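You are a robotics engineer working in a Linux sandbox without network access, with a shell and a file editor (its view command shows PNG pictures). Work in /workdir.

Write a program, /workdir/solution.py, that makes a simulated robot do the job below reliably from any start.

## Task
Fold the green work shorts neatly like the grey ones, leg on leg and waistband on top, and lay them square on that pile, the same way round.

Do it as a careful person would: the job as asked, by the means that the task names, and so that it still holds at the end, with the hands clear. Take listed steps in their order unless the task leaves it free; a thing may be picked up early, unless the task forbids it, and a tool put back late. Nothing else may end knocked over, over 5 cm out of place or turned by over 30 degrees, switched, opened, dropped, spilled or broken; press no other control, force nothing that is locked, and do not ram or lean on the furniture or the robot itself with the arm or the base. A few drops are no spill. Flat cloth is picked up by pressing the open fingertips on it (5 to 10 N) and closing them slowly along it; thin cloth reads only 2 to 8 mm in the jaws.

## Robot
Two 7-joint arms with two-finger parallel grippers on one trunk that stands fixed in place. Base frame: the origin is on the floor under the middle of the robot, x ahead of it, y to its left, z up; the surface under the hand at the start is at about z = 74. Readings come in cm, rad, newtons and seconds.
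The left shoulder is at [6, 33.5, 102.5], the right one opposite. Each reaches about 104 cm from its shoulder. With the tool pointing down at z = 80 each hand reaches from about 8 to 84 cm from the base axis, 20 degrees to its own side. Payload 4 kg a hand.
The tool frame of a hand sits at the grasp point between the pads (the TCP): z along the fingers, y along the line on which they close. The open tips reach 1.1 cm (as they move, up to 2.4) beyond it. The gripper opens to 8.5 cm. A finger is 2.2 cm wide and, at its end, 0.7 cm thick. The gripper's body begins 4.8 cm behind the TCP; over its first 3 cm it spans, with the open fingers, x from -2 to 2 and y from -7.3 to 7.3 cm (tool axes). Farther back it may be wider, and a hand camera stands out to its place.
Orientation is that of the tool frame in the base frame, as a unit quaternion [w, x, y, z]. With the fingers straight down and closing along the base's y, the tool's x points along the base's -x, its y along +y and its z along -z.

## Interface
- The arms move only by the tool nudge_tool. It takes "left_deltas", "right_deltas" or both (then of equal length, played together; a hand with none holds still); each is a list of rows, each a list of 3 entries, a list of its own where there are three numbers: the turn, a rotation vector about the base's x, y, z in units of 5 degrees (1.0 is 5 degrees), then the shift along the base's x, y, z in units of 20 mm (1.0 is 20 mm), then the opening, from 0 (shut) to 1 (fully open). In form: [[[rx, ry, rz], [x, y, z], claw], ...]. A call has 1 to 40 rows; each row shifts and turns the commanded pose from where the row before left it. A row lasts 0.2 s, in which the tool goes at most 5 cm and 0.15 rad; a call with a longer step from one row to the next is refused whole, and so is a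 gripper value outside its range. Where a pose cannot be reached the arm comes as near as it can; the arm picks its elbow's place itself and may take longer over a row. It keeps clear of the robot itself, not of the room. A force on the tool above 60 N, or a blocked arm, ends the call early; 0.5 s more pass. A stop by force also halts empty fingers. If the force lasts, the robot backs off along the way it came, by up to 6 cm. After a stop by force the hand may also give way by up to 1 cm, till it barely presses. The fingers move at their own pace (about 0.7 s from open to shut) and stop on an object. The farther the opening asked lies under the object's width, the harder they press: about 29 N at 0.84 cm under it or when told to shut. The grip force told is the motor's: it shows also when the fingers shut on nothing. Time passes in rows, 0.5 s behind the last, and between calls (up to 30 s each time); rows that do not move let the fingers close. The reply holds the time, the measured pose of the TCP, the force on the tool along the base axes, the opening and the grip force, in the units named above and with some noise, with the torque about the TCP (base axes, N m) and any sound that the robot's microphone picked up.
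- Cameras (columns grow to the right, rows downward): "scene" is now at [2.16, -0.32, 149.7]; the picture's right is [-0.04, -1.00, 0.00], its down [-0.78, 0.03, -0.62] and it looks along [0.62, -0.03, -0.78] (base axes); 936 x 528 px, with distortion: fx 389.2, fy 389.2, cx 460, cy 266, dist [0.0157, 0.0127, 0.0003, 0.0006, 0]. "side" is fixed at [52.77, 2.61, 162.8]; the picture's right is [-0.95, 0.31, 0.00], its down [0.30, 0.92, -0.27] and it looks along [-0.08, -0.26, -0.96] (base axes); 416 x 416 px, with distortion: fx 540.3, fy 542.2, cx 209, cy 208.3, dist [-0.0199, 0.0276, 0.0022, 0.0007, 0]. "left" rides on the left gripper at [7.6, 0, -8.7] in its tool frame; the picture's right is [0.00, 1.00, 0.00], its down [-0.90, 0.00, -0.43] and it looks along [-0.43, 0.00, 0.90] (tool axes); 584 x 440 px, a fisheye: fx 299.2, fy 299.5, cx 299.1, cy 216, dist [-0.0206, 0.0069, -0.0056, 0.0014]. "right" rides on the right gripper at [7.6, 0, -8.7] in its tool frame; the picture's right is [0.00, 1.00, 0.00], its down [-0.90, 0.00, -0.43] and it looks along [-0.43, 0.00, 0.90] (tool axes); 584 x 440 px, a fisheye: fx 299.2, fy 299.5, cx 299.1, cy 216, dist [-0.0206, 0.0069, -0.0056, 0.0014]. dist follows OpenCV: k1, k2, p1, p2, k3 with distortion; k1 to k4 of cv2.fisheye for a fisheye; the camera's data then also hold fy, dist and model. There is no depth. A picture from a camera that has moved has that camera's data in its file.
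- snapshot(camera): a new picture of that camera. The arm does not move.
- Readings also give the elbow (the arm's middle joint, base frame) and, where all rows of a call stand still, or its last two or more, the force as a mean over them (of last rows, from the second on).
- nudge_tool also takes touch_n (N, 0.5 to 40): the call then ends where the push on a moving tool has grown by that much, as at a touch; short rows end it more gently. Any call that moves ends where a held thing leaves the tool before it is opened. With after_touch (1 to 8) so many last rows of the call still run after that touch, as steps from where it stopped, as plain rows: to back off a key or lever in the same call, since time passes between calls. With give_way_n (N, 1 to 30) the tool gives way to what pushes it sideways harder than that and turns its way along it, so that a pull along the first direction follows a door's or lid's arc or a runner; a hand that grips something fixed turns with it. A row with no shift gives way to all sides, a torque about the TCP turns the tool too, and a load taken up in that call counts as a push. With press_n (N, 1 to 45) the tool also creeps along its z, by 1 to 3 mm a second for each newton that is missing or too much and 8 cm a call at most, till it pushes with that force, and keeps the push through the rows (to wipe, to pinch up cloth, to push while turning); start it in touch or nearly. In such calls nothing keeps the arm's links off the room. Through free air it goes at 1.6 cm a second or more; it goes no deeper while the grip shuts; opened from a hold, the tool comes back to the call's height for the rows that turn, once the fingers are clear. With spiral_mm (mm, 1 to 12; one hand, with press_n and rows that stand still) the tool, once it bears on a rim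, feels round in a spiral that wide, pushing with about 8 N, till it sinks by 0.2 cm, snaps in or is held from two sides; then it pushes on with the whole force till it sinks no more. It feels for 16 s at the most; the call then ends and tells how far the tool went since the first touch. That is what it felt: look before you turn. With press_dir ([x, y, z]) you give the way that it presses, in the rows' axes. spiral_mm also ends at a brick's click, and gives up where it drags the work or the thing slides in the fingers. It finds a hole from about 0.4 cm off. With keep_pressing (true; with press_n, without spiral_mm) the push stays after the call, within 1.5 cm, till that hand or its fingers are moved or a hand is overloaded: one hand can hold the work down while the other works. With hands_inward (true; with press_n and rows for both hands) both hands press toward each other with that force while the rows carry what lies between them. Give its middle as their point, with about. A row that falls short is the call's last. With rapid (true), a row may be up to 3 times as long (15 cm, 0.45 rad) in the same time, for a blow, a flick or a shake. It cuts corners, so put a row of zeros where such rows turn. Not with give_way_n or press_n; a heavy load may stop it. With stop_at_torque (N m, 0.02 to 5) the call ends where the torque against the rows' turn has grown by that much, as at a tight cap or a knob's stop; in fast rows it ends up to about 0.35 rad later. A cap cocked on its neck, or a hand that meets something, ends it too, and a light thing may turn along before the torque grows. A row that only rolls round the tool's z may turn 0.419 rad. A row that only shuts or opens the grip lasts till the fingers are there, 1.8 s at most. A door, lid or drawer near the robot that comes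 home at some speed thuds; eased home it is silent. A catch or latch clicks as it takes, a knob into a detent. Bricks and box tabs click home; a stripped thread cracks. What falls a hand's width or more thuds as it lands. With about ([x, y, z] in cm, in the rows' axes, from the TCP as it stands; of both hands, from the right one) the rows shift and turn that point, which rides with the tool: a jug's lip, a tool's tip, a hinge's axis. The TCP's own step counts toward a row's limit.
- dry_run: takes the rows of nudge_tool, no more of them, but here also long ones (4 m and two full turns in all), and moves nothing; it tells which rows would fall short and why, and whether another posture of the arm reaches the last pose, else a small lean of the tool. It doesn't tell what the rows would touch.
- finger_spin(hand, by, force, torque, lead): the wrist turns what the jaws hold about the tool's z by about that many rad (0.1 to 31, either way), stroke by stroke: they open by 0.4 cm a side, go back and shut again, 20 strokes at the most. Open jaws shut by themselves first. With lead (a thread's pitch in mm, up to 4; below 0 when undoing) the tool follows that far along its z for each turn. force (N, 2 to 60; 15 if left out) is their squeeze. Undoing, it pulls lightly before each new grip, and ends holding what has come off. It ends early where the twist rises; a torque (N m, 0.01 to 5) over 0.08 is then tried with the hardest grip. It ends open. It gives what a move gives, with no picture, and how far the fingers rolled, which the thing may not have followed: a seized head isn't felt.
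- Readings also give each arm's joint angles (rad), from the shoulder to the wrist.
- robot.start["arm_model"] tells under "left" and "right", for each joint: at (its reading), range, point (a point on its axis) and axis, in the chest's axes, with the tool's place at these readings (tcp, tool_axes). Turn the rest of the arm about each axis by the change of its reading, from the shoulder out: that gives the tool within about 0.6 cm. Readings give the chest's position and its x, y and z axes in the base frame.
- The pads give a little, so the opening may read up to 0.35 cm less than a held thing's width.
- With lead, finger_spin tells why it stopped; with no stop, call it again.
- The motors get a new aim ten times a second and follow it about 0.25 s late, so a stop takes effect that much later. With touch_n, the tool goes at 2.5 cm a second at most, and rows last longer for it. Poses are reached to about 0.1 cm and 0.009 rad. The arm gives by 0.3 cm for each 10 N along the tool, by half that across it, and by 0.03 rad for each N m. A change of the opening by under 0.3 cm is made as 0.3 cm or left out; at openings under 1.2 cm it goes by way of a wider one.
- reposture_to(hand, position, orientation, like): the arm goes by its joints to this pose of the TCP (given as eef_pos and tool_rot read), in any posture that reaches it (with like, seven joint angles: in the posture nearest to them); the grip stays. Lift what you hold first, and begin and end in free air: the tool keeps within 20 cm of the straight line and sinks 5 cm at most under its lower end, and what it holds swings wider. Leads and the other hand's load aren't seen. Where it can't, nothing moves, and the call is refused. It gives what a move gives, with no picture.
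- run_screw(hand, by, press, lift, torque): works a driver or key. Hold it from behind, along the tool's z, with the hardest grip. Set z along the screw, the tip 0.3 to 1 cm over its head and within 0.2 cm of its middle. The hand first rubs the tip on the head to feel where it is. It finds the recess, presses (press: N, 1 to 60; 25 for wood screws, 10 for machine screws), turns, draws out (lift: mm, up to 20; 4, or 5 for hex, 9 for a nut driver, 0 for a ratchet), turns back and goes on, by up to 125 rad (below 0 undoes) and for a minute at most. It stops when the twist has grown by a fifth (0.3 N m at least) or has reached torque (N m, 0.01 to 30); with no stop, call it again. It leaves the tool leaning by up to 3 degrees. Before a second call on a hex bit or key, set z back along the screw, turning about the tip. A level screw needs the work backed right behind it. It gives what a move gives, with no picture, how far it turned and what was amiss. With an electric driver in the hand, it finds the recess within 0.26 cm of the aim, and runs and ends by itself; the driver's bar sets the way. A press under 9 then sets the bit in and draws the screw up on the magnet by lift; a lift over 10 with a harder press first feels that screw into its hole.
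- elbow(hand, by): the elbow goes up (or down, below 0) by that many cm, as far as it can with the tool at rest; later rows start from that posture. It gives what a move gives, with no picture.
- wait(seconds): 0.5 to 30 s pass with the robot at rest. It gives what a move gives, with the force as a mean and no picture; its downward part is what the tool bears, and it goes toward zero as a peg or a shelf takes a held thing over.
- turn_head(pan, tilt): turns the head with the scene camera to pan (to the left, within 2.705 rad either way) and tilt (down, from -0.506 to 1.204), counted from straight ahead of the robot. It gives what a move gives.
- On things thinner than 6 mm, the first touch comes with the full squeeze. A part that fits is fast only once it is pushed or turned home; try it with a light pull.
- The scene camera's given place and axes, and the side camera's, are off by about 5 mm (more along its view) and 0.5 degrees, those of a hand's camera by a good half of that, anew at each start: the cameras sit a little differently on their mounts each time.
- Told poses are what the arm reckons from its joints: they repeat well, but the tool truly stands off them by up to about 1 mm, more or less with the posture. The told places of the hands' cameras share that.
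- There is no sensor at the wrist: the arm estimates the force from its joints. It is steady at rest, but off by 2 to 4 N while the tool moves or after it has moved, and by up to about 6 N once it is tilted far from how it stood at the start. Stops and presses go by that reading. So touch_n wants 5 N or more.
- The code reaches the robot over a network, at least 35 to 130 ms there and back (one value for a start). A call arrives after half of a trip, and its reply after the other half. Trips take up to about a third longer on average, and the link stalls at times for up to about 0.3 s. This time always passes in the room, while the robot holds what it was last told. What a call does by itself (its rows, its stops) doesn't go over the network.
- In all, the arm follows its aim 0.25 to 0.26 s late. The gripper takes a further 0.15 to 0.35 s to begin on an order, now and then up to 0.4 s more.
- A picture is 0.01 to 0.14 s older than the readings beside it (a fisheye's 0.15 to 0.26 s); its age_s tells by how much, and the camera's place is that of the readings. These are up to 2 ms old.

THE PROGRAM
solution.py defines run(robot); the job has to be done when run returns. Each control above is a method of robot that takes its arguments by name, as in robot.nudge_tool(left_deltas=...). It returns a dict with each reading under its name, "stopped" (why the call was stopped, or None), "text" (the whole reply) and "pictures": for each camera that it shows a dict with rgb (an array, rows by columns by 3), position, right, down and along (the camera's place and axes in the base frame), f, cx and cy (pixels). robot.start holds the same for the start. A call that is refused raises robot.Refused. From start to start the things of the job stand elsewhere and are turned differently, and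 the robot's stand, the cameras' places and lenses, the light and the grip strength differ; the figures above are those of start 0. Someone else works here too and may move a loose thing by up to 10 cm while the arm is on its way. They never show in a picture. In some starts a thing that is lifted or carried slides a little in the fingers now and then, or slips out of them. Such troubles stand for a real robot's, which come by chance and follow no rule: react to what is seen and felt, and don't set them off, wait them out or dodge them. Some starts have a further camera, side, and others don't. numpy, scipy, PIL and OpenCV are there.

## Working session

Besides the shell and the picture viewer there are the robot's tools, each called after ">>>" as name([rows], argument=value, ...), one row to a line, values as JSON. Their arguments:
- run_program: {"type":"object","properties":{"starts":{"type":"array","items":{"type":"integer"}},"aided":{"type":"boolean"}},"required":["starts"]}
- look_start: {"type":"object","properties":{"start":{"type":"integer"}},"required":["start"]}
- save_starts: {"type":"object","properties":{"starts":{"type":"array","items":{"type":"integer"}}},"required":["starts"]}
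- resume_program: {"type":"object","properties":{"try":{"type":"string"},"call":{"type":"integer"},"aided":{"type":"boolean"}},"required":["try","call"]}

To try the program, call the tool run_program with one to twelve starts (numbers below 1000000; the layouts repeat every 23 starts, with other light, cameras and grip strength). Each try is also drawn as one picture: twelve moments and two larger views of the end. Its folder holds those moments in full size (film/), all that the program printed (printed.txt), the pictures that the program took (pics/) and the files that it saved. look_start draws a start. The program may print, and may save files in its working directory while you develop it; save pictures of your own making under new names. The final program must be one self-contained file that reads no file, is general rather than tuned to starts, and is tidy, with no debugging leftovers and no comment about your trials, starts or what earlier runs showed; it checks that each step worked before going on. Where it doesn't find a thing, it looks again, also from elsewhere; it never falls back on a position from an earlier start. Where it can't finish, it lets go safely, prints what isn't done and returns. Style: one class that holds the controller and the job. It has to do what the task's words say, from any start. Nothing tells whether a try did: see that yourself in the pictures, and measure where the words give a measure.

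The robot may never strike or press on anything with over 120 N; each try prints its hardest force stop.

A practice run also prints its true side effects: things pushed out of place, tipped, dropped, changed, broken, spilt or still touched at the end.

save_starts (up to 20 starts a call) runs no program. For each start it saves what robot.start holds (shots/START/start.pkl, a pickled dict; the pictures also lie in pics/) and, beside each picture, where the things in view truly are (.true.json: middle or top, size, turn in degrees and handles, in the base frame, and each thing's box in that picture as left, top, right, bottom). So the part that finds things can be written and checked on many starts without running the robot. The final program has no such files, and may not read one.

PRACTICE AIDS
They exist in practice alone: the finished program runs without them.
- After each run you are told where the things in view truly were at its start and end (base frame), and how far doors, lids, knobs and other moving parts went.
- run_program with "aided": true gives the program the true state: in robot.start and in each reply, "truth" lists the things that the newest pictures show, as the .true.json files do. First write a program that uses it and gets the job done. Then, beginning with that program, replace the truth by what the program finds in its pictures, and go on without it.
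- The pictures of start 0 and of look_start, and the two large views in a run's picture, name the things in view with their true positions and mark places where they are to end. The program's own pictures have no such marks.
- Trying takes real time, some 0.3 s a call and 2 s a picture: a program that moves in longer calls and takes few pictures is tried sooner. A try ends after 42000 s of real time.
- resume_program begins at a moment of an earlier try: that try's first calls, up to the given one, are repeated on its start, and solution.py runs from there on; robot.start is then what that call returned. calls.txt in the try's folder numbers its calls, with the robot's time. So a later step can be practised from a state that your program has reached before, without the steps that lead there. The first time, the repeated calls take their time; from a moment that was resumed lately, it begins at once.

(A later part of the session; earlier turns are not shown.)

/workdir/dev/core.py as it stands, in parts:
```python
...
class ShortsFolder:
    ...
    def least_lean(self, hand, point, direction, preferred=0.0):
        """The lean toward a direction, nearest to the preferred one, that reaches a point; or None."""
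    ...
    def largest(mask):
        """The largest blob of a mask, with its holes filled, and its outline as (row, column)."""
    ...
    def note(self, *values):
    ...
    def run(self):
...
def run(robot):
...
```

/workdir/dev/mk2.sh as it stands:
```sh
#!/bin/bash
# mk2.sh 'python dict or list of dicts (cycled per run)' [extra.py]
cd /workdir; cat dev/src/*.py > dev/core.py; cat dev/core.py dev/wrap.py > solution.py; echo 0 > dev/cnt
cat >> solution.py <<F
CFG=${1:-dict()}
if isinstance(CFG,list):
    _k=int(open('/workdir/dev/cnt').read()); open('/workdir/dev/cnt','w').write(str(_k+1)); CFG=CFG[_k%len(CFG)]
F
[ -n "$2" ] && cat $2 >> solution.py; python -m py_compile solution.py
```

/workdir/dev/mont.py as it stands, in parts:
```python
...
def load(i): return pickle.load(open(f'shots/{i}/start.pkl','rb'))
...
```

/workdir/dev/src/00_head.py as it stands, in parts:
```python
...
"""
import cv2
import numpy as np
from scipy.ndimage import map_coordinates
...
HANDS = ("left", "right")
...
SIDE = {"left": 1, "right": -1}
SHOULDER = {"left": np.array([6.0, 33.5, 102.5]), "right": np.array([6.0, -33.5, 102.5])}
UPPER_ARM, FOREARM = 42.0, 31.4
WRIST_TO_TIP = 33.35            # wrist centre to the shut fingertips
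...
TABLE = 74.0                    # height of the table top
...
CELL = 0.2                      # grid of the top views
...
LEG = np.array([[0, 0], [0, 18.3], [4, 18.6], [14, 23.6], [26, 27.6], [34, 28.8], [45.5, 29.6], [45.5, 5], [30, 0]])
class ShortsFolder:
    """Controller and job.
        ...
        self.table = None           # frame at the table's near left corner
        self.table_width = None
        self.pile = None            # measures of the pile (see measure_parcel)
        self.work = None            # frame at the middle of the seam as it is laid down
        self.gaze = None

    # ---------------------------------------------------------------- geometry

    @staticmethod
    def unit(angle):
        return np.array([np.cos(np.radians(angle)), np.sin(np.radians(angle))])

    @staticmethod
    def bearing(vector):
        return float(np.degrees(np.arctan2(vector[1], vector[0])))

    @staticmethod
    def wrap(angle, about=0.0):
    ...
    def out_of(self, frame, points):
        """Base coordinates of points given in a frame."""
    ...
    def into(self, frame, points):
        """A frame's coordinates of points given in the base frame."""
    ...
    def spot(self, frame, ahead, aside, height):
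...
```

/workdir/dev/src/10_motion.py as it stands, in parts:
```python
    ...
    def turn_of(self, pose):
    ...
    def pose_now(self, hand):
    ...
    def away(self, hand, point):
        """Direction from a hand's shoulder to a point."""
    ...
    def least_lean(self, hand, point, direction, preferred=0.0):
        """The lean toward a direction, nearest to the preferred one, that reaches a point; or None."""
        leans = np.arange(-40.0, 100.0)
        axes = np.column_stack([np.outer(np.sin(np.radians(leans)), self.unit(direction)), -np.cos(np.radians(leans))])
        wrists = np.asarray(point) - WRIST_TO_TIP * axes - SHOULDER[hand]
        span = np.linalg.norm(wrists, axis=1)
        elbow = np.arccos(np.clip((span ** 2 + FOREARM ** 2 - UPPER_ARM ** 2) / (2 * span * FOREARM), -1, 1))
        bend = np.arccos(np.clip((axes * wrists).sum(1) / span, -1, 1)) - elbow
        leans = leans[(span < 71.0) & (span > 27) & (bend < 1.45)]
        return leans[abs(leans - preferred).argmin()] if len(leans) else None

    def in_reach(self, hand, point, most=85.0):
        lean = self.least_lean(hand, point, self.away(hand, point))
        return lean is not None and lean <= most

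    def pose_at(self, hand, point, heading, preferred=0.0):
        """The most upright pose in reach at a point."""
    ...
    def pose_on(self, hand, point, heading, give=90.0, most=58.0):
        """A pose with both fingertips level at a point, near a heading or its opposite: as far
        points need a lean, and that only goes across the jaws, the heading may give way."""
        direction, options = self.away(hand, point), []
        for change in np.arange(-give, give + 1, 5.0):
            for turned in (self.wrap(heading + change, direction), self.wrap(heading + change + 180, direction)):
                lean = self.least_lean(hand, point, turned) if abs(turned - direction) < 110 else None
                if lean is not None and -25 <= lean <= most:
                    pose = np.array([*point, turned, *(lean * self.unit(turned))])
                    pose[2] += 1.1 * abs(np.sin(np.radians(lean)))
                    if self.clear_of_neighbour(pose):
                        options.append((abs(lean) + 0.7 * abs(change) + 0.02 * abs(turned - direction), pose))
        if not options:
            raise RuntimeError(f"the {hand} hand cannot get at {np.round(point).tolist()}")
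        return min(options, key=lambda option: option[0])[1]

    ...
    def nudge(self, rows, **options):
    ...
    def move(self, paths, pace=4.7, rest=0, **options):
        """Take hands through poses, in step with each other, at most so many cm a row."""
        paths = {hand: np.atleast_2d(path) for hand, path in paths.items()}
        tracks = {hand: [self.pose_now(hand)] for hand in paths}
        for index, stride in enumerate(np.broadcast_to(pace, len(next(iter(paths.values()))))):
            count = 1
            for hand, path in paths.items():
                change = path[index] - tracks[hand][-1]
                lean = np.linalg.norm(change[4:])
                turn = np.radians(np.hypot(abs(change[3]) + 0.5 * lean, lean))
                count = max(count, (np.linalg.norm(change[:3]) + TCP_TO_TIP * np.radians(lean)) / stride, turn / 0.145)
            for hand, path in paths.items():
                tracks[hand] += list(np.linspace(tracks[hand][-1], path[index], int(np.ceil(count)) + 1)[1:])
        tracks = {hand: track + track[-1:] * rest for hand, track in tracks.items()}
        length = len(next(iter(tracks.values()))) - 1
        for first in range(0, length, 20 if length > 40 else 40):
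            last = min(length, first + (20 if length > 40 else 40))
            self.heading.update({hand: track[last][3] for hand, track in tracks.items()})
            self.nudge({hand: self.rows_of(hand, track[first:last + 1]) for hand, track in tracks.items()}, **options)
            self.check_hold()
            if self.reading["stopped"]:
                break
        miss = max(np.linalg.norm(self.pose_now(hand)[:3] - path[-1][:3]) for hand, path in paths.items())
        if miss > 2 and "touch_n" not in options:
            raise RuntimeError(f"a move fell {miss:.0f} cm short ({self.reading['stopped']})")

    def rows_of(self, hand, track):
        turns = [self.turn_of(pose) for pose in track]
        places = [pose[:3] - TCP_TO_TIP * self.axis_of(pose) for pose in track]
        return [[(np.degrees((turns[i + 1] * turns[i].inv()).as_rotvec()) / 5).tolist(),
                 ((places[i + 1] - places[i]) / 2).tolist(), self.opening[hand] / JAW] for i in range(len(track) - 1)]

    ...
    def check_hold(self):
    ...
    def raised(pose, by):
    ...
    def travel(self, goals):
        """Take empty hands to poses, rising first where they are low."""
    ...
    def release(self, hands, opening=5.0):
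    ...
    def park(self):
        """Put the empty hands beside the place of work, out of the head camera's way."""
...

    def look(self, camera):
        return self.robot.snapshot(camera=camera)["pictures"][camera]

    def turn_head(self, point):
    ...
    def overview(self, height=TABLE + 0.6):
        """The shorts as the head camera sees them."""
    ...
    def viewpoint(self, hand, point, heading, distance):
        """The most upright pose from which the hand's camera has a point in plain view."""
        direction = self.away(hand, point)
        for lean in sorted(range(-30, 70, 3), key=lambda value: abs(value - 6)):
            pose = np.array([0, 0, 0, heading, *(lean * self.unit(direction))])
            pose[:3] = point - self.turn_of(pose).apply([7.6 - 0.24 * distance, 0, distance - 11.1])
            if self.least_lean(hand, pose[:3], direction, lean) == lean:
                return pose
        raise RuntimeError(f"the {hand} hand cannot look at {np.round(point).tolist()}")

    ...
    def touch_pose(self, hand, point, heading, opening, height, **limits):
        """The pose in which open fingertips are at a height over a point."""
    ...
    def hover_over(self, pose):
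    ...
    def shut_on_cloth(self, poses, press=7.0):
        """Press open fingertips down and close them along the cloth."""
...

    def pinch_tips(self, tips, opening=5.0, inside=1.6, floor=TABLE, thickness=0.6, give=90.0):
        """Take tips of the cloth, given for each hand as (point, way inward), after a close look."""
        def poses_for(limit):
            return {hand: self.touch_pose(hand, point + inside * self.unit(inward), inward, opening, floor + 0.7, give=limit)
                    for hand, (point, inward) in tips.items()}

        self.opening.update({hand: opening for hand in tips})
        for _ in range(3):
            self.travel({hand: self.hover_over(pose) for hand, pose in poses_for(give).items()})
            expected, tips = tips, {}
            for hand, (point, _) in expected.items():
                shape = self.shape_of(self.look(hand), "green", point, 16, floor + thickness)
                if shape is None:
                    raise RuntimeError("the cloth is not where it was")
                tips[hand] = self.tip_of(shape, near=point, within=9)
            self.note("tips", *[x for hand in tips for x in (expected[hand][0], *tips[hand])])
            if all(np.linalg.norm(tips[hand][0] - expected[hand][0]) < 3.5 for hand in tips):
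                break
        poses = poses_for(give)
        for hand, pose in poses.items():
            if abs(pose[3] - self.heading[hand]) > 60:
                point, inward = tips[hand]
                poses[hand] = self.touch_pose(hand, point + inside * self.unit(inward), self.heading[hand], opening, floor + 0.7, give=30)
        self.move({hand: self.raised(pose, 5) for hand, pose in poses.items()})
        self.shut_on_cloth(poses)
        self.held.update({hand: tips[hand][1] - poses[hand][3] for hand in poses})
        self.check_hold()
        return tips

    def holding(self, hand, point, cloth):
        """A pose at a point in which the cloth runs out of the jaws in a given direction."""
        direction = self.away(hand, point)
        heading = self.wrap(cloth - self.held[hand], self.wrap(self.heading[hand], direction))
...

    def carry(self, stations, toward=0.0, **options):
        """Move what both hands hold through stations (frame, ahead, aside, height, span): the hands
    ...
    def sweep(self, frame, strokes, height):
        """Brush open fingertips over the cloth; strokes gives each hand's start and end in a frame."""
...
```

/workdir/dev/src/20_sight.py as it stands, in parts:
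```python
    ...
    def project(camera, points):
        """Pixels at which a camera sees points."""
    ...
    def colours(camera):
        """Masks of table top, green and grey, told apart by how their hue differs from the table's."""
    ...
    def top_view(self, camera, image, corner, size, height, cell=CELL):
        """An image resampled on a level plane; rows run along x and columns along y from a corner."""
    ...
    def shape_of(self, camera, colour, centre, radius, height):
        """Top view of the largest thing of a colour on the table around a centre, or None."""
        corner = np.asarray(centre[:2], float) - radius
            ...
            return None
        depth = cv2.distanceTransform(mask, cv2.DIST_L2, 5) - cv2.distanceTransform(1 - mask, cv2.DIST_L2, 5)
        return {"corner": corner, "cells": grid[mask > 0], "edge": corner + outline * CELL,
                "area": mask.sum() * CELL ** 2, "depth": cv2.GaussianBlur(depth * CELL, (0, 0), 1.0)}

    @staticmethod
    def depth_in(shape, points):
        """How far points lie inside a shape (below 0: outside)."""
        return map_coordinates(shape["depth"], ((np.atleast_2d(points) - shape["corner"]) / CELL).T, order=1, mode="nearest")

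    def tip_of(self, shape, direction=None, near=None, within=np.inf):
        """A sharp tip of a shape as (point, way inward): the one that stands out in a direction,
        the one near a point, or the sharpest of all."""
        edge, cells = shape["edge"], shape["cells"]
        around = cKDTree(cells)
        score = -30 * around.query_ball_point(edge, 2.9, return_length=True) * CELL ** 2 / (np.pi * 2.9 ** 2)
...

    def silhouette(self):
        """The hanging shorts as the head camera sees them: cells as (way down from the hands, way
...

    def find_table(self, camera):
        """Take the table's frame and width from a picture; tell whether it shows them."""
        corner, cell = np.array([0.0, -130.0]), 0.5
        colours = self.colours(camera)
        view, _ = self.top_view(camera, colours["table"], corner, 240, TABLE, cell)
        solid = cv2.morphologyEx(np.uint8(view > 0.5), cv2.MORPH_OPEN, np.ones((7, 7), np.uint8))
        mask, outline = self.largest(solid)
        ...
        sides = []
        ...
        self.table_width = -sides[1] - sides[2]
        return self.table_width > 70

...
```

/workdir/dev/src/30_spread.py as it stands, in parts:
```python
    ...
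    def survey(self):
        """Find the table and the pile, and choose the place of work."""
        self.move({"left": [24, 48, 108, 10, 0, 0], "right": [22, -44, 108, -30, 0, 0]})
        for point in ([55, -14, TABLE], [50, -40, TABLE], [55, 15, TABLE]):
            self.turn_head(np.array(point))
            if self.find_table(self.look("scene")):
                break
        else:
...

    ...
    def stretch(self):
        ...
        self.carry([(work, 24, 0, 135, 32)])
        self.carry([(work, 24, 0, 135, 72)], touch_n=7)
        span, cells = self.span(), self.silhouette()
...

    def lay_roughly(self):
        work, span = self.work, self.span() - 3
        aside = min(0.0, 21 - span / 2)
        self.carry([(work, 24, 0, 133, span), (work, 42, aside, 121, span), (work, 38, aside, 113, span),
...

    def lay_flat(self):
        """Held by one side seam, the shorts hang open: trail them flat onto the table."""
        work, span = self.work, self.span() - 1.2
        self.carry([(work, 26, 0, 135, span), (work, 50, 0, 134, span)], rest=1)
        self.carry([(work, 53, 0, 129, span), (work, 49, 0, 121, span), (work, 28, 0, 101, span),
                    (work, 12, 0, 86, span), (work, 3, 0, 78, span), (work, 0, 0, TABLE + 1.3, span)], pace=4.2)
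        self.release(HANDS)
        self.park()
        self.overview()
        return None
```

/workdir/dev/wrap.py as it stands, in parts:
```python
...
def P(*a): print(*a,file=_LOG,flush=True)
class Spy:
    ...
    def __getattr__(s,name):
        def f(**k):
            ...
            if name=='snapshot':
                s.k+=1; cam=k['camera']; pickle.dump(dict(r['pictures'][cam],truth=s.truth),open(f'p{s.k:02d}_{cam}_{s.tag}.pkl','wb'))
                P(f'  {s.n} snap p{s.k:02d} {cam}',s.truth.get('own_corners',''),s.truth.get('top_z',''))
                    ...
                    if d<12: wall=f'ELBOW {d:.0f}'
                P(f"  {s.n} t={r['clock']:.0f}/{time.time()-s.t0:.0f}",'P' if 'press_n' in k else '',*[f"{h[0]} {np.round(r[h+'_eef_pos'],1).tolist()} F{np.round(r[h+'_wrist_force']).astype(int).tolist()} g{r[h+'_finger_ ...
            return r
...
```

View /workdir/out/a.png

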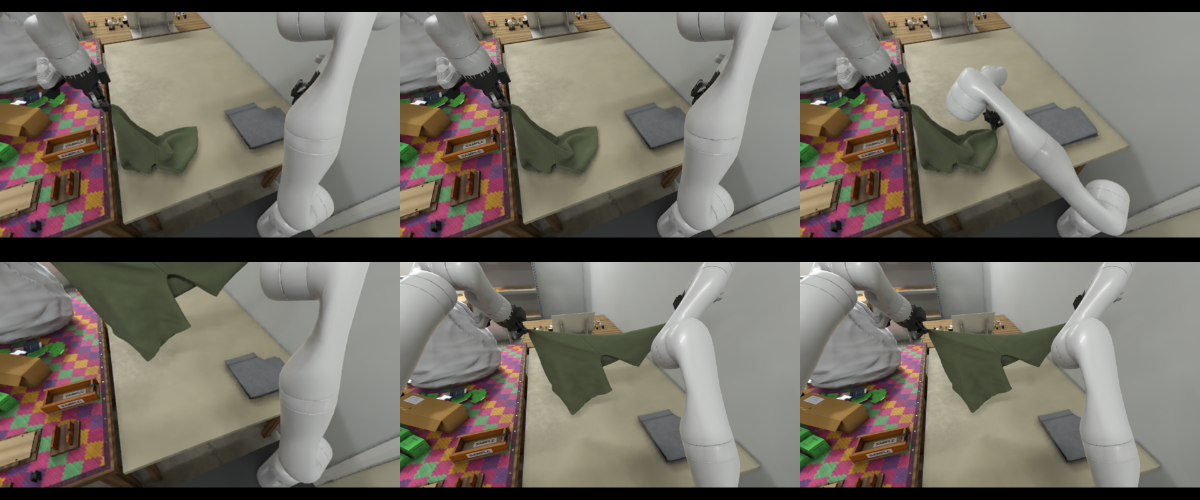

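```bash
cd /workdir && python - <<'E'
p='dev/src/10_motion.py'; s=open(p).read()
a=s.index("        leans = np.arange(-40.0, 100.0)"); b=s.index("    def in_reach(")
s=s[:a]+'''        leans = np.arange(-60.0, 100.0)
        axes = np.column_stack([np.outer(np.sin(np.radians(leans)), self.unit(direction)), -np.cos(np.radians(leans))])
        wrists = np.asarray(point) - WRIST_TO_TIP * axes - SHOULDER[hand]
        span = np.linalg.norm(wrists, axis=1)
        at_wrist, at_shoulder = (np.arccos(np.clip((span ** 2 + near ** 2 - far ** 2) / (2 * span * near), -1, 1))
                                 for near, far in ((FOREARM, UPPER_ARM), (UPPER_ARM, FOREARM)))
        bend = np.arccos(np.clip((axes * wrists).sum(1) / span, -1, 1)) - at_wrist
        upper_arm = np.arcsin(wrists[:, 2] / span) + at_shoulder
        leans = leans[(span < 71.0) & (span > 27) & (bend < 1.45) & (upper_arm < 1.38)]
        return leans[abs(leans - preferred).argmin()] if len(leans) else None

'''+s[b:]
s=s.replace("if lean is not None and -25 <= lean <= most:","if lean is not None and -35 <= lean <= most:")
a=s.index("        length = len(next(iter(tracks.values()))) - 1"); b=s.index("    def rows_of(")
s=s[:a]+'''        done, length = 0, len(next(iter(tracks.values()))) - 1
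        while done < length:
            last = length if length - done <= 40 else done + 20
            self.heading.update({hand: track[last][3] for hand, track in tracks.items()})
            self.nudge({hand: self.rows_of(hand, track[done:last + 1]) for hand, track in tracks.items()}, **options)
            self.check_hold()
            misses = np.max([np.linalg.norm(np.array(track)[done:last + 1, :3] - self.pose_now(hand)[:3], axis=1)
                             for hand, track in tracks.items()], axis=0)
            if self.reading["stopped"] and "touch_n" in options:
                return
            reached = last if misses[-1] < 1.5 else done + int(misses.argmin())
            if self.reading["stopped"] or reached == done or misses.min() > 5:
                raise RuntimeError(f"a move fell {misses[-1]:.0f} cm short ({self.reading['stopped']})")
            done = reached
            for hand, track in tracks.items():
                if misses[-1] >= 1.5:
                    self.heading[hand] = track[done][3]
                    track[done] = self.pose_now(hand)

'''+s[b:]
s=s.replace("turn / 0.145)","turn / 0.14)")
s=s.replace('''    def look(self, camera):
        return self.robot.snapshot(camera=camera)["pictures"][camera]
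''','''    def look(self, name):
        """A camera's picture and data, with a mask of where its own fingers don't block its view."""
        camera = dict(self.robot.snapshot(camera=name)["pictures"][name])
        camera["clear"] = np.ones(camera["rgb"].shape[:2], np.uint8)
        if name in HANDS:
            pose, inner = self.pose_now(name), self.reading[name + "_finger_gap"] / 2 - 0.3
            for spans in (((-1.3, 1.3), (inner, inner + 2.2), (0.2, -4)), ((-1.3, 1.3), (-inner, -inner - 2.2), (0.2, -4)),
                          ((-2, 2), (inner, 7.5), (-4, -7)), ((-2, 2), (-inner, -7.5), (-4, -7)), ((-2, 2), (-8, 8), (-6.5, -9))):
                corners = pose[:3] + self.turn_of(pose).apply(list(itertools.product(*spans)))
                cv2.fillConvexPoly(camera["clear"], cv2.convexHull(np.int32(self.project(camera, corners))), 0)
        return camera
''')
s=s.replace("[7.6 - 0.24 * distance, 0, distance - 11.1]","[7.6 - 0.17 * distance, 0, distance - 11.1]")
open(p,'w').write(s)

p='dev/src/00_head.py'; s=open(p).read()
s=s.replace("import cv2\n","import itertools\n\nimport cv2\n")
open(p,'w').write(s)

p='dev/src/20_sight.py'; s=open(p).read()
a=s.index("        depth = cv2.distanceTransform(mask"); b=s.index("    @staticmethod\n    def depth_in")
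s=s[:a]+'''        depth = cv2.distanceTransform(mask, cv2.DIST_L2, 5) - cv2.distanceTransform(1 - mask, cv2.DIST_L2, 5)
        hidden = np.uint8(self.top_view(camera, camera["clear"], corner, 2 * radius, height)[0] < 0.5)
        hidden[[0, -1]] = hidden[:, [0, -1]] = 1
        seen = cv2.dilate(hidden, np.ones((5, 5), np.uint8))[tuple(np.int32(outline).T)] == 0
        if seen.sum() < 10:
            return None
        return {"corner": corner, "cells": grid[mask > 0], "edge": corner + outline[seen] * CELL,
                "cover": grid[(mask | hidden) > 0], "area": mask.sum() * CELL ** 2,
                "depth": cv2.GaussianBlur(depth * CELL, (0, 0), 1.0)}

'''+s[b:]
s=s.replace('''edge, cells = shape["edge"], shape["cells"]
        around = cKDTree(cells)''','''edge, cells = shape["edge"], shape["cover"]
        around = cKDTree(cells)''')
open(p,'w').write(s)

p='dev/src/30_spread.py'; s=open(p).read()
s=s.replace('''        self.move({"left": [24, 48, 108, 10, 0, 0], "right": [22, -44, 108, -30, 0, 0]})
''','')
a=s.index("        self.carry([(work, 24, 0, 135, 72)], touch_n=7)"); b=s.index("    def lay_roughly")
s=s[:a]+'''        self.carry([(work, 24, 0, 135, span) for span in (42, 51, 60)], pace=[0.5, 0.25, 0.5], touch_n=6)
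        span, cells = self.span(), self.silhouette()
        left, right = (cells[abs(cells[:, 1] - aside) < 2, 0].max(initial=0) for aside in (13, -13))
        self.note("span", span, "sides", left, right, "depth", cells[:, 0].max(), "area", len(cells) / 4)
        if span > 55 and max(left, right) > 33:
            if min(left, right) > 27:
                return self.take_waist
            return self.take_apex if left > right else self.hand_over
        if 42 < span < 51 and max(left, right) > 42 and min(left, right) < 33:
            return self.lay_flat if left > right else self.hand_over
        return self.take_lowest

'''+s[b:]
s=s.replace("work, span = self.work, self.span() - 3\n        aside = min(0.0, 21 - span / 2)","work, span = self.work, self.span() - 1\n        aside = min(0.0, 23 - span / 2)")
a=s.index("    def lay_flat(")
s=s[:a]+'''    def lay_flat(self):
        """Held by one side seam, the shorts hang open: trail them onto the table, far enough to draw out the lower leg."""
        work, span = self.work, self.span() - 1.2

        def ends(ahead, height):
            return {hand: self.spot(work, ahead, side * span / 2, height) for hand, side in SIDE.items()}

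        far = next(ahead for ahead in range(72, 0, -1) if all(self.in_reach(*end) for end in ends(ahead, 134).items()))
        near = next(ahead for ahead in range(min(far - 76, -1), 30) if all(
            point[0] > 20 and self.into(self.table, point)[0] > -12 for point in ends(ahead, TABLE).values()))
        self.note("lay", far, near)
        self.carry([(work, 26, 0, 135, span), (work, far, 0, 135, span)], rest=2)
        self.carry([(work, ahead, 0, height, span) for ahead, height in (
            (far - 4, 131), (far - 17, 124), (near + 12, 87), (near + 3, 79), (near, TABLE + 1.5))], pace=4.2)
        self.release(HANDS)
        return self.take_far_seam

    # ----------------------------------------------------------------- folding

    def take_far_seam(self):
        """Take the waist and hem corners of the far leg."""
        work = self.work
        self.park()
        shape = self.overview()
        tips = {"left": self.tip_of(shape, work[1] + 65), "right": self.tip_of(shape, work[1] - 15)}
        self.note("far", *[self.into(work, point) for point, _ in tips.values()], "area", shape["area"])
        chord = self.bearing(tips["left"][0] - tips["right"][0])
        self.pinch_tips(tips, along=chord)
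        return self.draw_flat

    def draw_flat(self):
        """Draw the shorts away by the far leg, so that the near leg lies flat on the table."""
        work = self.work
        self.move({hand: self.raised(self.pose_now(hand), 3) for hand in HANDS})
        places = {"left": (35, 29, 80), "right": (52, -9, 89)}
        self.move({hand: self.holding(hand, self.spot(work, *place), work[1] + 25 - 90 * SIDE[hand])
                   for hand, place in places.items()}, pace=3)
        return self.fold_legs

    def fold_legs(self):
        """Lay the far leg on the near one."""
        work = self.work
        shape = self.overview()
        waist, hem = (self.tip_of(shape, near=self.out_of(work, place), within=12)[0] for place in ([0, 23], [0, -23]))
        yaw = self.bearing(hem - waist) + self.bearing(LEG[6] - LEG[1])
        leg = (self.out_of(((waist + hem) / 2, yaw), (LEG[1] + LEG[6]) / 2 * [-1, 1]), yaw)
        self.note("near", self.into(work, waist), self.into(work, hem), np.linalg.norm(hem - waist), yaw - work[1])
        grips = {"left": (1.1, 17.2, 0.8), "right": (44.4, 28.5, 0.7)}
        paths = {hand: [self.holding(hand, self.spot(leg, down, out * np.cos(turn), TABLE + 1.8 + rise * out * np.sin(turn)),
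                                     yaw + 90 - 90 * SIDE[hand] + 14 * np.cos(turn))
                        for turn in np.radians([50, 75, 100, 125, 150, 168, 180])]
                 for hand, (down, out, rise) in grips.items()}
        self.move({hand: path[:-1] for hand, path in paths.items()}, pace=3.5)
        self.look("left"), self.look("right")
        self.move({hand: path[-1] for hand, path in paths.items()}, pace=3.5)
        self.release(HANDS)
        self.leg = leg
        return self.smooth_seam

    def smooth_seam(self):
        """Brush the upper leg's side seam out flat."""
        self.park()
        self.overview()
        self.sweep(self.leg, {"left": [[13, -12], [13, -28]], "right": [[33, -16], [33, -33]]}, TABLE + 1.7)
        self.park()
        self.overview()
        return None

'''
open(p,'w').write(s)

p='dev/src/10_motion.py'; s=open(p).read()
a=s.index("    def pinch_tips("); b=s.index("    def holding(")
s=s[:a]+'''    def pinch_tips(self, tips, opening=5.0, inside=1.6, floor=TABLE, thickness=0.6, along=None):
        """Take tips of the cloth, given for each hand as (point, way inward), after a close look.
        The jaws close across the way inward, or across another direction."""
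        def pose_for(hand, heading=None, give=90.0):
            point, inward = tips[hand]
            if heading is None:
                heading = inward if along is None else along
            return self.touch_pose(hand, point + inside * self.unit(inward), heading, opening, floor + 0.7, give=give)

        self.opening.update({hand: opening for hand in tips})
        for _ in range(3):
            self.travel({hand: self.hover_over(pose_for(hand)) for hand in tips})
            expected, tips = tips, {}
            for hand, (point, _) in expected.items():
                shape = self.shape_of(self.look(hand), "green", point, 16, floor + thickness)
                if shape is None:
                    raise RuntimeError("the cloth is not where it was")
                tips[hand] = self.tip_of(shape, near=point, within=9)
            self.note("tips", *[x for hand in tips for x in (expected[hand][0], *tips[hand])])
            if all(np.linalg.norm(tips[hand][0] - expected[hand][0]) < 3.5 for hand in tips):
                break
        poses = {hand: pose_for(hand) for hand in tips}
        poses = {hand: pose if abs(pose[3] - self.heading[hand]) < 60 else pose_for(hand, self.heading[hand], 30)
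                 for hand, pose in poses.items()}
        self.move({hand: self.raised(pose, 5) for hand, pose in poses.items()})
        self.shut_on_cloth(poses)
        self.held.update({hand: (tips[hand][1] if along is None else along + 90 + 90 * SIDE[hand]) - pose[3]
                          for hand, pose in poses.items()})
        self.check_hold()
        return tips

'''+s[b:]
open(p,'w').write(s)

p='dev/wrap.py'; s=open(p).read()
s=s.replace('''                P(f"  {s.n} t=''','''                for h in HANDS:
                    j=r[h+'_joint angles']
                    if j[1]<0.1 or max(abs(j[0]),abs(j[2]),abs(j[4]),abs(j[6]))>2.95 or abs(j[5])>1.98: wall+=f' J{h[0]}{np.round(j,1).tolist()}'.replace(', ',',')
                P(f"  {s.n} t=''')
s=s.replace("cam=k['camera']; pickle.dump(dict(r['pictures'][cam],truth=s.truth)","cam=k['camera']; pickle.dump(dict(r['pictures'][cam],truth=s.truth,reading={a:b for a,b in s.owner.reading.items() if a not in('pictures','truth')})")
open(p,'w').write(s)
p='dev/lg.sh'; s=open(p).read()
s=s.replace("t=re.sub(r'.*g[\\d.]+ ','',l).strip()","t=re.sub(r'^  \\d+ t=\\S+ ','',re.sub(r'.*g[\\d.]+ ','',l)).strip()")
open(p,'w').write(s)
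E
bash dev/mk2.sh "dict(until=220)"; python - <<'E'
import pickle,glob,sys,numpy as np,cv2
sys.path.insert(0,'/workdir/dev')
import core
class R: start={}
T=pickle.load(open('/workdir/dev/tables.pkl','rb'))
for n in range(23):
    c=core.ShortsFolder(R); ok=c.find_table(pickle.load(open(f'/workdir/shots/{n}/start.pkl','rb'))['pictures']['scene'])
    print(n,ok,(c.table[0]-T[n][0][0]).round(1),c.table[1]-T[n][0][1],round(c.table_width-T[n][1],1),end=' | ')
E
```

```text
0 True [ 0.4 -0.1] 0.0 -0.3 | 1 True [0. 0.] 0.0 -0.5 | 2 True [ 0.1 -0. ] 0.0 -0.0 | 3 True [-0.4 -0.2] 0.0 -0.2 | 4 True [-0.4 -0.3] 0.0 -0.4 | 5 False [ 29.6 -46.1] -50.0 -40.8 | 6 True [-0.3  0.1] 0.0 0.0 | 7 True [-0.1 -0.1] 0.0 0.1 | 8 False [86.4 42.1] 9.0 -37.2 | 9 True [-0.1 -0.1] 0.0 -0.0 | 10 True [-0.1 -0.1] 0.0 0.0 | 11 True [-0.1  0.1] 0.0 0.2 | 12 True [-0.3 -0.3] 0.0 -0.4 | 13 True [-0.   0.1] 0.0 -0.1 | 14 True [-0.2 -0.1] 0.0 -3.1 | 15 True [-0.2  0. ] 0.0 -0.1 | 16 True [ 0.  -0.5] 0.0 -4.0 | 17 True [0.4 0.3] 0.0 0.1 | 18 True [0.  0.4] 0.0 -0.2 | 19 True [0.4 0. ] 0.0 -27.0 | 20 False [-0.1 -0. ] 0.0 -39.4 | 21 True [-0.8 -0.6] 1.0 -0.1 | 22 True [ 0.  -0.2] 0.0 -17.4 | 
```

```bash
cd /workdir && python - <<'E'
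p='dev/src/20_sight.py'; s=open(p).read()
s=s.replace('''    def find_table(self, camera):
        """Take the table's frame and width from a picture; tell whether it shows them."""''','''    def find_table(self, cameras):
        """Take the table's frame and width from pictures; tell whether they show them."""''')
s=s.replace('''        colours = self.colours(camera)
        view, _ = self.top_view(camera, colours["table"], corner, 240, TABLE, cell)
''','''        view = np.max([self.top_view(camera, self.colours(camera)["table"], corner, 240, TABLE, cell)[0]
                       for camera in cameras], axis=0)
''')
s=s.replace("return self.table_width > 70","return self.table_width > 85")
open(p,'w').write(s)
p='dev/src/30_spread.py'; s=open(p).read()
s=s.replace('''        for point in ([55, -14, TABLE], [50, -40, TABLE], [55, 15, TABLE]):
            self.turn_head(np.array(point))
            if self.find_table(self.look("scene")):
''','''        cameras = [self.robot.start["pictures"]["scene"]]
        self.move({hand: self.pose_at(hand, [30, 43 * side, 100], 20 * side) for hand, side in SIDE.items()})
        for point in ([55, -14, TABLE], [50, -40, TABLE], [55, 15, TABLE]):
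            self.turn_head(np.array(point))
            cameras.append(self.look("scene"))
            if self.find_table(cameras):
''')
open(p,'w').write(s)
E
bash dev/mk2.sh "dict(until=220)"
```

```text
(no output)
```

>>> run_program(starts=[0,1,7,11,17,20], aided=true)

```text
start 0: the program ran to its end; ended at 0 s after 1 calls; force stops 0; side effects: none; picture: runs/035_start0/film.png
truly, at the start (base frame, cm): green shorts middle [58.8, -9.6, 77.3], its own corners (two of the hem, then the upper outer ends) [[53.9, -9.7, 74.1], [57.1, -21.0, 74.1], [68.1, -19.9, 74.4], [67.2, -4.8, 74.3]], the middle of its top edge [62.6, -16.6, 74.1], 19% lying open; notched end middle [48.2, 39.4, 82.5], turned -84.0 degrees; folded grey shorts middle [64.0, -49.4, 76.4], turned -83.0 degrees; folded grey shorts middle [62.3, -51.0, 74.8], turned -85.0 degrees; plain end middle [47.7, 44.2, 82.5], turned -84.0 degrees; sample box middle [66.5, 41.8, 82.6], turned -84.0 degrees
truly, at the end (base frame, cm): green shorts middle [58.8, -9.6, 77.3], its own corners (two of the hem, then the upper outer ends) [[53.9, -9.7, 74.1], [57.1, -21.0, 74.1], [68.1, -19.9, 74.4], [67.2, -4.8, 74.3]], the middle of its top edge [62.6, -16.6, 74.1], 19% lying open; notched end middle [48.2, 39.4, 82.5], turned -84.0 degrees; folded grey shorts middle [64.0, -49.4, 76.4], turned -83.0 degrees; folded grey shorts middle [62.3, -51.0, 74.8], turned -85.0 degrees; plain end middle [47.7, 44.2, 82.5], turned -84.0 degrees; sample box middle [66.5, 41.8, 82.6], turned -84.0 degrees

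start 1: the program ran to its end; ended at 0 s after 1 calls; force stops 0; side effects: none; picture: runs/035_start1/film.png
truly, at the start (base frame, cm): green shorts middle [58.1, -19.5, 77.3], its own corners (two of the hem, then the upper outer ends) [[53.4, -18.3, 74.1], [53.3, -30.0, 74.1], [64.1, -32.0, 74.4], [67.5, -17.2, 74.3]], the middle of its top edge [59.8, -27.3, 74.1], 19% lying open; notched end middle [45.6, 30.6, 82.5], turned -91.0 degrees; sample box middle [64.1, 30.7, 82.6], turned -91.0 degrees; plain end middle [45.7, 35.4, 82.5], turned -91.0 degrees; folded grey shorts middle [50.2, -59.4, 76.4], turned -90.0 degrees; folded grey shorts middle [48.3, -60.9, 74.8], turned -92.0 degrees
truly, at the end (base frame, cm): green shorts middle [58.1, -19.5, 77.3], its own corners (two of the hem, then the upper outer ends) [[53.4, -18.3, 74.1], [53.3, -30.0, 74.1], [64.1, -32.0, 74.4], [67.5, -17.2, 74.3]], the middle of its top edge [59.8, -27.3, 74.1], 19% lying open; notched end middle [45.6, 30.6, 82.5], turned -91.0 degrees; sample box middle [64.1, 30.7, 82.6], turned -91.0 degrees; plain end middle [45.7, 35.4, 82.5], turned -91.0 degrees; folded grey shorts middle [50.2, -59.4, 76.4], turned -90.0 degrees; folded grey shorts middle [48.3, -60.9, 74.8], turned -92.0 degrees

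start 7: the program ran to its end; ended at 0 s after 1 calls; force stops 0; side effects: none; picture: runs/035_start7/film.png
truly, at the start (base frame, cm): green shorts middle [63.3, -1.3, 77.3], its own corners (two of the hem, then the upper outer ends) [[58.6, 0.1, 74.1], [58.0, -11.6, 74.1], [68.7, -14.1, 74.4], [72.8, 0.4, 74.3]], the middle of its top edge [64.6, -9.2, 74.1], 18% lying open; folded grey shorts middle [65.0, -45.4, 76.4], turned -79.0 degrees; notched end middle [43.9, 42.3, 82.5], turned -80.0 degrees; folded grey shorts middle [63.4, -47.1, 74.8], turned -82.0 degrees; plain end middle [43.1, 47.0, 82.5], turned -80.0 degrees; sample box middle [62.0, 45.8, 82.6], turned -80.0 degrees
truly, at the end (base frame, cm): green shorts middle [63.3, -1.3, 77.3], its own corners (two of the hem, then the upper outer ends) [[58.6, 0.1, 74.1], [58.0, -11.6, 74.1], [68.7, -14.1, 74.4], [72.8, 0.4, 74.3]], the middle of its top edge [64.6, -9.2, 74.1], 18% lying open; folded grey shorts middle [65.0, -45.4, 76.4], turned -79.0 degrees; notched end middle [43.9, 42.3, 82.5], turned -80.0 degrees; folded grey shorts middle [63.4, -47.1, 74.8], turned -82.0 degrees; plain end middle [43.1, 47.0, 82.5], turned -80.0 degrees; sample box middle [62.0, 45.8, 82.6], turned -80.0 degrees

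start 11: the program ran to its end; ended at 0 s after 1 calls; force stops 0; side effects: none; picture: runs/035_start11/film.png
truly, at the start (base frame, cm): green shorts middle [44.3, -2.2, 77.3], its own corners (two of the hem, then the upper outer ends) [[39.4, -1.7, 74.1], [41.4, -13.4, 74.1], [52.4, -13.4, 74.4], [53.1, 1.7, 74.3]], the middle of its top edge [47.3, -9.5, 74.1], 19% lying open; folded grey shorts middle [50.1, -50.3, 76.4], turned -83.0 degrees; folded grey shorts middle [48.4, -52.0, 74.8], turned -85.0 degrees; notched end middle [34.3, 38.5, 82.5], turned -84.0 degrees; sample box middle [52.6, 40.9, 82.6], turned -84.0 degrees; plain end middle [33.8, 43.3, 82.5], turned -84.0 degrees
truly, at the end (base frame, cm): green shorts middle [44.3, -2.2, 77.3], its own corners (two of the hem, then the upper outer ends) [[39.4, -1.7, 74.1], [41.4, -13.4, 74.1], [52.4, -13.4, 74.4], [53.1, 1.7, 74.3]], the middle of its top edge [47.3, -9.5, 74.1], 19% lying open; folded grey shorts middle [50.1, -50.3, 76.4], turned -83.0 degrees; folded grey shorts middle [48.4, -52.0, 74.8], turned -85.0 degrees; notched end middle [34.3, 38.5, 82.5], turned -84.0 degrees; sample box middle [52.6, 40.9, 82.6], turned -84.0 degrees; plain end middle [33.8, 43.3, 82.5], turned -84.0 degrees

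start 17: the program ran to its end; ended at 0 s after 1 calls; force stops 0; side effects: none; picture: runs/035_start17/film.png
truly, at the start (base frame, cm): green shorts middle [52.0, -0.2, 77.3], its own corners (two of the hem, then the upper outer ends) [[47.1, -0.4, 74.1], [50.5, -11.7, 74.1], [61.5, -10.3, 74.4], [60.3, 4.8, 74.3]], the middle of its top edge [55.9, -7.1, 74.1], 19% lying open; notched end middle [55.9, 42.5, 82.5], turned -99.0 degrees; plain end middle [56.6, 47.2, 82.5], turned -99.0 degrees; sample box middle [74.2, 39.9, 82.6], turned -99.0 degrees; folded grey shorts middle [47.3, -47.3, 76.4], turned -98.0 degrees
truly, at the end (base frame, cm): green shorts middle [52.0, -0.2, 77.3], its own corners (two of the hem, then the upper outer ends) [[47.1, -0.4, 74.1], [50.5, -11.7, 74.1], [61.5, -10.3, 74.4], [60.3, 4.8, 74.3]], the middle of its top edge [55.9, -7.1, 74.1], 19% lying open; notched end middle [55.9, 42.5, 82.5], turned -99.0 degrees; plain end middle [56.6, 47.2, 82.5], turned -99.0 degrees; sample box middle [74.2, 39.9, 82.6], turned -99.0 degrees; folded grey shorts middle [47.3, -47.3, 76.4], turned -98.0 degrees

start 20: the program ran to its end; ended at 0 s after 1 calls; force stops 0; side effects: none; picture: runs/035_start20/film.png
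truly, at the start (base frame, cm): green shorts middle [62.0, -21.0, 77.3], its own corners (two of the hem, then the upper outer ends) [[57.9, -18.4, 74.1], [54.2, -29.6, 74.1], [63.8, -34.8, 74.4], [71.6, -21.8, 74.3]], the middle of its top edge [61.2, -29.0, 74.1], 19% lying open; notched end middle [52.5, 25.3, 82.5], turned -96.0 degrees; folded grey shorts middle [49.9, -64.9, 76.4], turned -94.0 degrees; folded grey shorts middle [47.9, -66.2, 74.8], turned -97.0 degrees; plain end middle [53.0, 30.0, 82.5], turned -96.0 degrees; sample box middle [71.0, 23.8, 82.6], turned -96.0 degrees
truly, at the end (base frame, cm): green shorts middle [62.0, -21.0, 77.3], its own corners (two of the hem, then the upper outer ends) [[57.9, -18.4, 74.1], [54.2, -29.6, 74.1], [63.8, -34.8, 74.4], [71.6, -21.8, 74.3]], the middle of its top edge [61.2, -29.0, 74.1], 19% lying open; notched end middle [52.5, 25.3, 82.5], turned -96.0 degrees; folded grey shorts middle [49.9, -64.9, 76.4], turned -94.0 degrees; folded grey shorts middle [47.9, -66.2, 74.8], turned -97.0 degrees; plain end middle [53.0, 30.0, 82.5], turned -96.0 degrees; sample box middle [71.0, 23.8, 82.6], turned -96.0 degrees
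```

```bash
cd /workdir; cat runs/035_start0/log.txt; python - <<'E'
import sys,numpy as np
sys.path.insert(0,'/workdir/dev')
import core
class R: start={}
c=core.ShortsFolder(R)
print('z\\rho',*[f'{r:4d}' for r in range(15,105,5)])
for z in (75,80,90,100,110,120,130,140,146):
    print(f'{z:5d}',*[(lambda l:'   -' if l is None else f'{l:4.0f}')(c.least_lean('right',[6+r,-33.5,z],0)) for r in range(15,105,5)])
E
```

```text
== survey at call 0 t=0
!! FAIL the left hand cannot reach [30, 43, 100]
  1 snap p01 scene [[53.9, -9.7, 74.1], [57.1, -21.0, 74.1], [68.1, -19.9, 74.4], [67.2, -4.8, 74.3]] 86.1
END
z\rho   15   20   25   30   35   40   45   50   55   60   65   70   75   80   85   90   95  100
   75  -21  -12   -3    0    0    0    0    0    0    0    0    0    8   16   25   35   47   66
   80  -19   -9    0    0    0    0    0    0    0    0    0    0    9   17   26   36   47   62
   90  -25  -19  -11   -4    0    0    0    0    0    0    0    5   12   21   29   38   48   61
  100    -    -    -  -13   -5    0    0    0    1    4    8   12   18   26   34   43   53   65
  110    -    -    -    -    -    -    7    9   11   14   17   21   27   34   42   50   59   71
  120    -    -    -    -    -    -    -    -   23   25   27   30   37   43   51   59   68   81
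  130    -    -    -    -    -    -    -    -   34   36   38   42   48   54   61   69   79   97
  140    -    -    -    -    -    -    -    -    -   47   50   55   61   67   74   82   95    -
  146    -    -    -    -    -    -    -    -    -   55   59   64   69   75   82   92    -    -
```

```bash
cd /workdir && python - <<'E'
p='dev/src/10_motion.py'; s=open(p).read()
s=s.replace('''        upper_arm = np.arcsin(wrists[:, 2] / span) + at_shoulder
        leans = leans[(span < 71.0) & (span > 27) & (bend < 1.45) & (upper_arm < 1.38)]
        return leans[abs(leans - preferred).argmin()] if len(leans) else None
''','''        steep = np.degrees(np.arcsin(wrists[:, 2] / span) + at_shoulder) - 78       # the elbow would flip over the shoulder
        cost = np.where((span < 71.0) & (span > 27) & (bend < 1.45), abs(leans - preferred) + 4 * steep.clip(0), np.inf)
        return leans[cost.argmin()] if cost.min() < np.inf else None
''')
open(p,'w').write(s)
p='dev/src/30_spread.py'; s=open(p).read()
s=s.replace("[30, 43 * side, 100]","[34, 43 * side, 95]")
open(p,'w').write(s)
E
cat > dev/mock.py <<'E'
"""kinematic mock: python dev/mock.py [layouts]"""
import sys,pickle,traceback,numpy as np,cv2
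sys.path.insert(0,'/workdir/dev')
from scipy.spatial.transform import Rotation as Rot
import core
from core import *
T=pickle.load(open('/workdir/dev/tables.pkl','rb'))
class Robot:
    class Refused(Exception): pass
    def __init__(s,n):
        s.start=pickle.load(open(f'/workdir/shots/{n}/start.pkl','rb')); s.st={k:v for k,v in s.start.items() if k!='pictures'}; s.st['stopped']=None; s.t=0; s.warn={}; s.c=None; s.limit=None
    def nudge_tool(s,**k):
        st=dict(s.st); st['stopped']=None
        H=[h for h in HANDS if h+'_deltas' in k]; n=len(k[H[0]+'_deltas']); assert 1<=n<=40 and all(len(k[h+'_deltas'])==n for h in H)
        for i in range(n):
            for h in H:
                r,d,g=k[h+'_deltas'][i]; r=np.radians(np.array(r)*5); d=np.array(d)*2
                if np.linalg.norm(r)>.15 or np.linalg.norm(d)>5 or not 0<=g<=1: raise s.Refused(f'{r} {d} {g}')
                q=st[h+'_tool_rot']; R=Rot.from_rotvec(r)*Rot.from_quat([*q[1:],q[0]]); q=R.as_quat()
                st[h+'_tool_rot']=[q[3],*q[:3]]; st[h+'_eef_pos']=p=np.array(st[h+'_eef_pos'])+d; st[h+'_finger_gap']=max(.4,g*8.5)
                w=p-30.95*R.apply([0,0,1])-SHOULDER[h]; sp=np.linalg.norm(w)
                up=np.degrees(np.arcsin(w[2]/sp)+np.arccos(np.clip((sp**2+42**2-31.4**2)/(2*sp*42),-1,1)))
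                rel=abs(s.c.wrap(s.c.heading[h]-s.c.away(h,p)))
                for name,v,lim in (('far',sp,72.5),('steep',up,84),('near',-sp,-25),('body',-np.hypot(*p[:2]),-20)):
                    if v>lim: key=(s.c.step_name,h[0],name); s.warn[key]=max(s.warn.get(key,-99),round(v))
            s.t+=.2
            if 'touch_n' in k and s.limit and np.linalg.norm(st['left_eef_pos']-st['right_eef_pos'])>s.limit: st['stopped']='touch'; break
        s.t+=.6; s.st=st; return st
    def turn_head(s,**k): s.t+=1; return s.st
    def snapshot(s,camera): return {'pictures':s.start['pictures']}
class Mock(ShortsFolder):
    step_name=''
    def find_table(s,c): s.table,s.table_width=T[s.n]; return True
    def poly(s,P):
        corner=P.min(0)-20; m=np.zeros(tuple(np.int32((np.ptp(P,axis=0)+40)/CELL)),np.uint8); cv2.fillPoly(m,[np.int32((P-corner)/CELL)[:,::-1]],1)
        m,o=s.largest(m); cells=corner+np.argwhere(m)*CELL
        d=cv2.distanceTransform(m,cv2.DIST_L2,5)-cv2.distanceTransform(1-m,cv2.DIST_L2,5)
        return dict(corner=corner,cells=cells,cover=cells,edge=corner+o*CELL,area=len(cells)*CELL**2,depth=cv2.GaussianBlur(d*CELL,(0,0),1.))
    def flat(s,u): return (s.out_of(s.work,[u+17.8,27.8]),s.work[1]-90+14)
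    def shape_of(s,camera,colour,centre,radius,height): return s.poly(SHAPES(s,colour))
    def silhouette(s):
        L,R={'take_lowest':(65,65),'hand_over':(65,65)}.get(s.step_name) or ((42,14) if s.robot.limit is None else (48,25))
        return np.array([[L,13],[R,-13.]])
    def note(s,*v):
        s.notes.append(v)
        if v[0]=='lay': s.near=v[2]
    def do(s,step):
        s.step_name=step.__name__; s.seq.append(s.step_name)
        if s.step_name=='take_apex': s.robot.limit=50
        if len(s.seq)>40: return None
        try: return step()
        except RuntimeError as e: s.robot.warn['FAIL '+s.step_name]=str(e); raise SystemExit
exec(open('/workdir/dev/mock_shapes.py').read())
if __name__=='__main__':
  for n in [int(a) for a in sys.argv[1:]] or range(23):
    r=Robot(n); c=Mock(r); r.c=c; c.n=n; c.notes=[]; c.seq=[]
    try: c.run()
    except SystemExit: pass
    print(n,f't={r.t:.0f}',c.seq[-1],*[np.round(v[1:]).tolist() for v in c.notes if v[0] in SHOW],*[f"{'.'.join(k) if isinstance(k,tuple) else k}={v}" for k,v in r.warn.items()])
E
cat > dev/mock_shapes.py <<'E'
SHOW=('lay',)
FULL=np.vstack([LEG[1:],(LEG[1:-1]*[1,-1])[::-1]])
def SHAPES(s,colour):
    n=s.step_name; W=lambda P:s.out_of(s.work,np.array(P,float))
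    if n=='take_corner': return s.out_of(s.table,np.array([[15,-22],[15,-40],[33,-42],[33,-30],[40,-25],[33,-22.]]))
    if n=='take_lowest': return W([[8,24],[30,20],[30,-10],[28,-18],[15,-8]])
    if n=='take_apex': return W([[2,23],[38,2],[2,-35]])
    if n=='take_far_seam': return s.out_of(s.flat(s.near),FULL)
    if n in('fold_legs',): return s.out_of(s.flat(0),FULL)
    return s.out_of(s.flat(0),LEG*[1,-1])
E
bash dev/mk2.sh "dict(until=220)"; python dev/mock.py
```

```text
0 t=84 take_far_seam [55, -19] take_far_seam.l.steep=86 FAIL take_far_seam=the left hand cannot get at [60.0, 23.0, 75.0]
1 t=84 take_far_seam [54, -15] take_corner.l.far=73 take_apex.r.far=73 FAIL take_far_seam=the left hand cannot get at [63.0, 13.0, 75.0]
2 t=85 take_far_seam [53, -10] stretch.r.steep=86 FAIL take_far_seam=the left hand cannot get at [64.0, 1.0, 75.0]
3 t=84 take_far_seam [54, -20] take_corner.l.far=73 take_far_seam.r.steep=84 FAIL take_far_seam=the left hand cannot get at [61.0, 26.0, 75.0]
4 t=114 smooth_seam [60, -16] take_far_seam.r.steep=85
5 t=54 take_apex FAIL take_apex=the right hand cannot get at [82.0, 35.0, 75.0]
6 t=84 take_far_seam [47, -19] take_far_seam.r.steep=86 FAIL take_far_seam=the left hand cannot get at [70.0, 26.0, 75.0]
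7 t=84 take_far_seam [55, -19] take_corner.l.far=73 FAIL take_far_seam=the left hand cannot get at [60.0, 26.0, 75.0]
8 t=85 take_far_seam [47, -10] FAIL take_far_seam=the left hand cannot get at [64.0, -10.0, 75.0]
9 t=84 take_far_seam [57, -19] FAIL take_far_seam=the left hand cannot get at [58.0, 28.0, 75.0]
10 t=85 take_far_seam [54, -19] FAIL take_far_seam=the left hand cannot get at [59.0, 15.0, 75.0]
11 t=84 take_far_seam [59, -15] FAIL take_far_seam=the left hand cannot get at [60.0, 23.0, 75.0]
12 t=84 take_far_seam [56, -18] take_corner.l.far=73 FAIL take_far_seam=the left hand cannot get at [61.0, 27.0, 75.0]
13 t=83 take_far_seam [57, -16] take_far_seam.r.steep=85 FAIL take_far_seam=the left hand cannot get at [62.0, 30.0, 75.0]
14 t=84 take_far_seam [55, -12] stretch.r.steep=85 take_apex.r.steep=84 FAIL take_far_seam=the left hand cannot get at [63.0, 11.0, 75.0]
15 t=83 take_far_seam [53, -17] take_far_seam.r.steep=86 FAIL take_far_seam=the left hand cannot get at [65.0, 27.0, 75.0]
16 t=114 smooth_seam [58, -12] take_corner.r.steep=86 take_lowest.r.steep=86 stretch.r.steep=88 take_apex.r.steep=88 take_far_seam.r.steep=90 smooth_seam.r.steep=88
17 t=82 take_far_seam [51, -15] stretch.r.steep=86 take_apex.r.steep=85 take_far_seam.r.steep=88 FAIL take_far_seam=the left hand cannot get at [68.0, 21.0, 75.0]
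18 t=83 take_far_seam [43, -12] survey.r.steep=85 stretch.l.steep=85 FAIL take_far_seam=the right hand cannot get at [89.0, 21.0, 75.0]
19 t=112 smooth_seam [47, -8] stretch.r.steep=87
20 t=84 take_far_seam [51, -15] FAIL take_far_seam=the left hand cannot get at [63.0, 6.0, 75.0]
21 t=84 take_far_seam [48, -10] stretch.r.steep=86 take_apex.r.steep=85 lay_flat.r.steep=84 FAIL take_far_seam=the left hand cannot get at [69.0, 1.0, 75.0]
22 t=84 take_far_seam [51, -13] survey.r.steep=103 FAIL take_far_seam=the left hand cannot get at [62.0, -0.0, 75.0]
```

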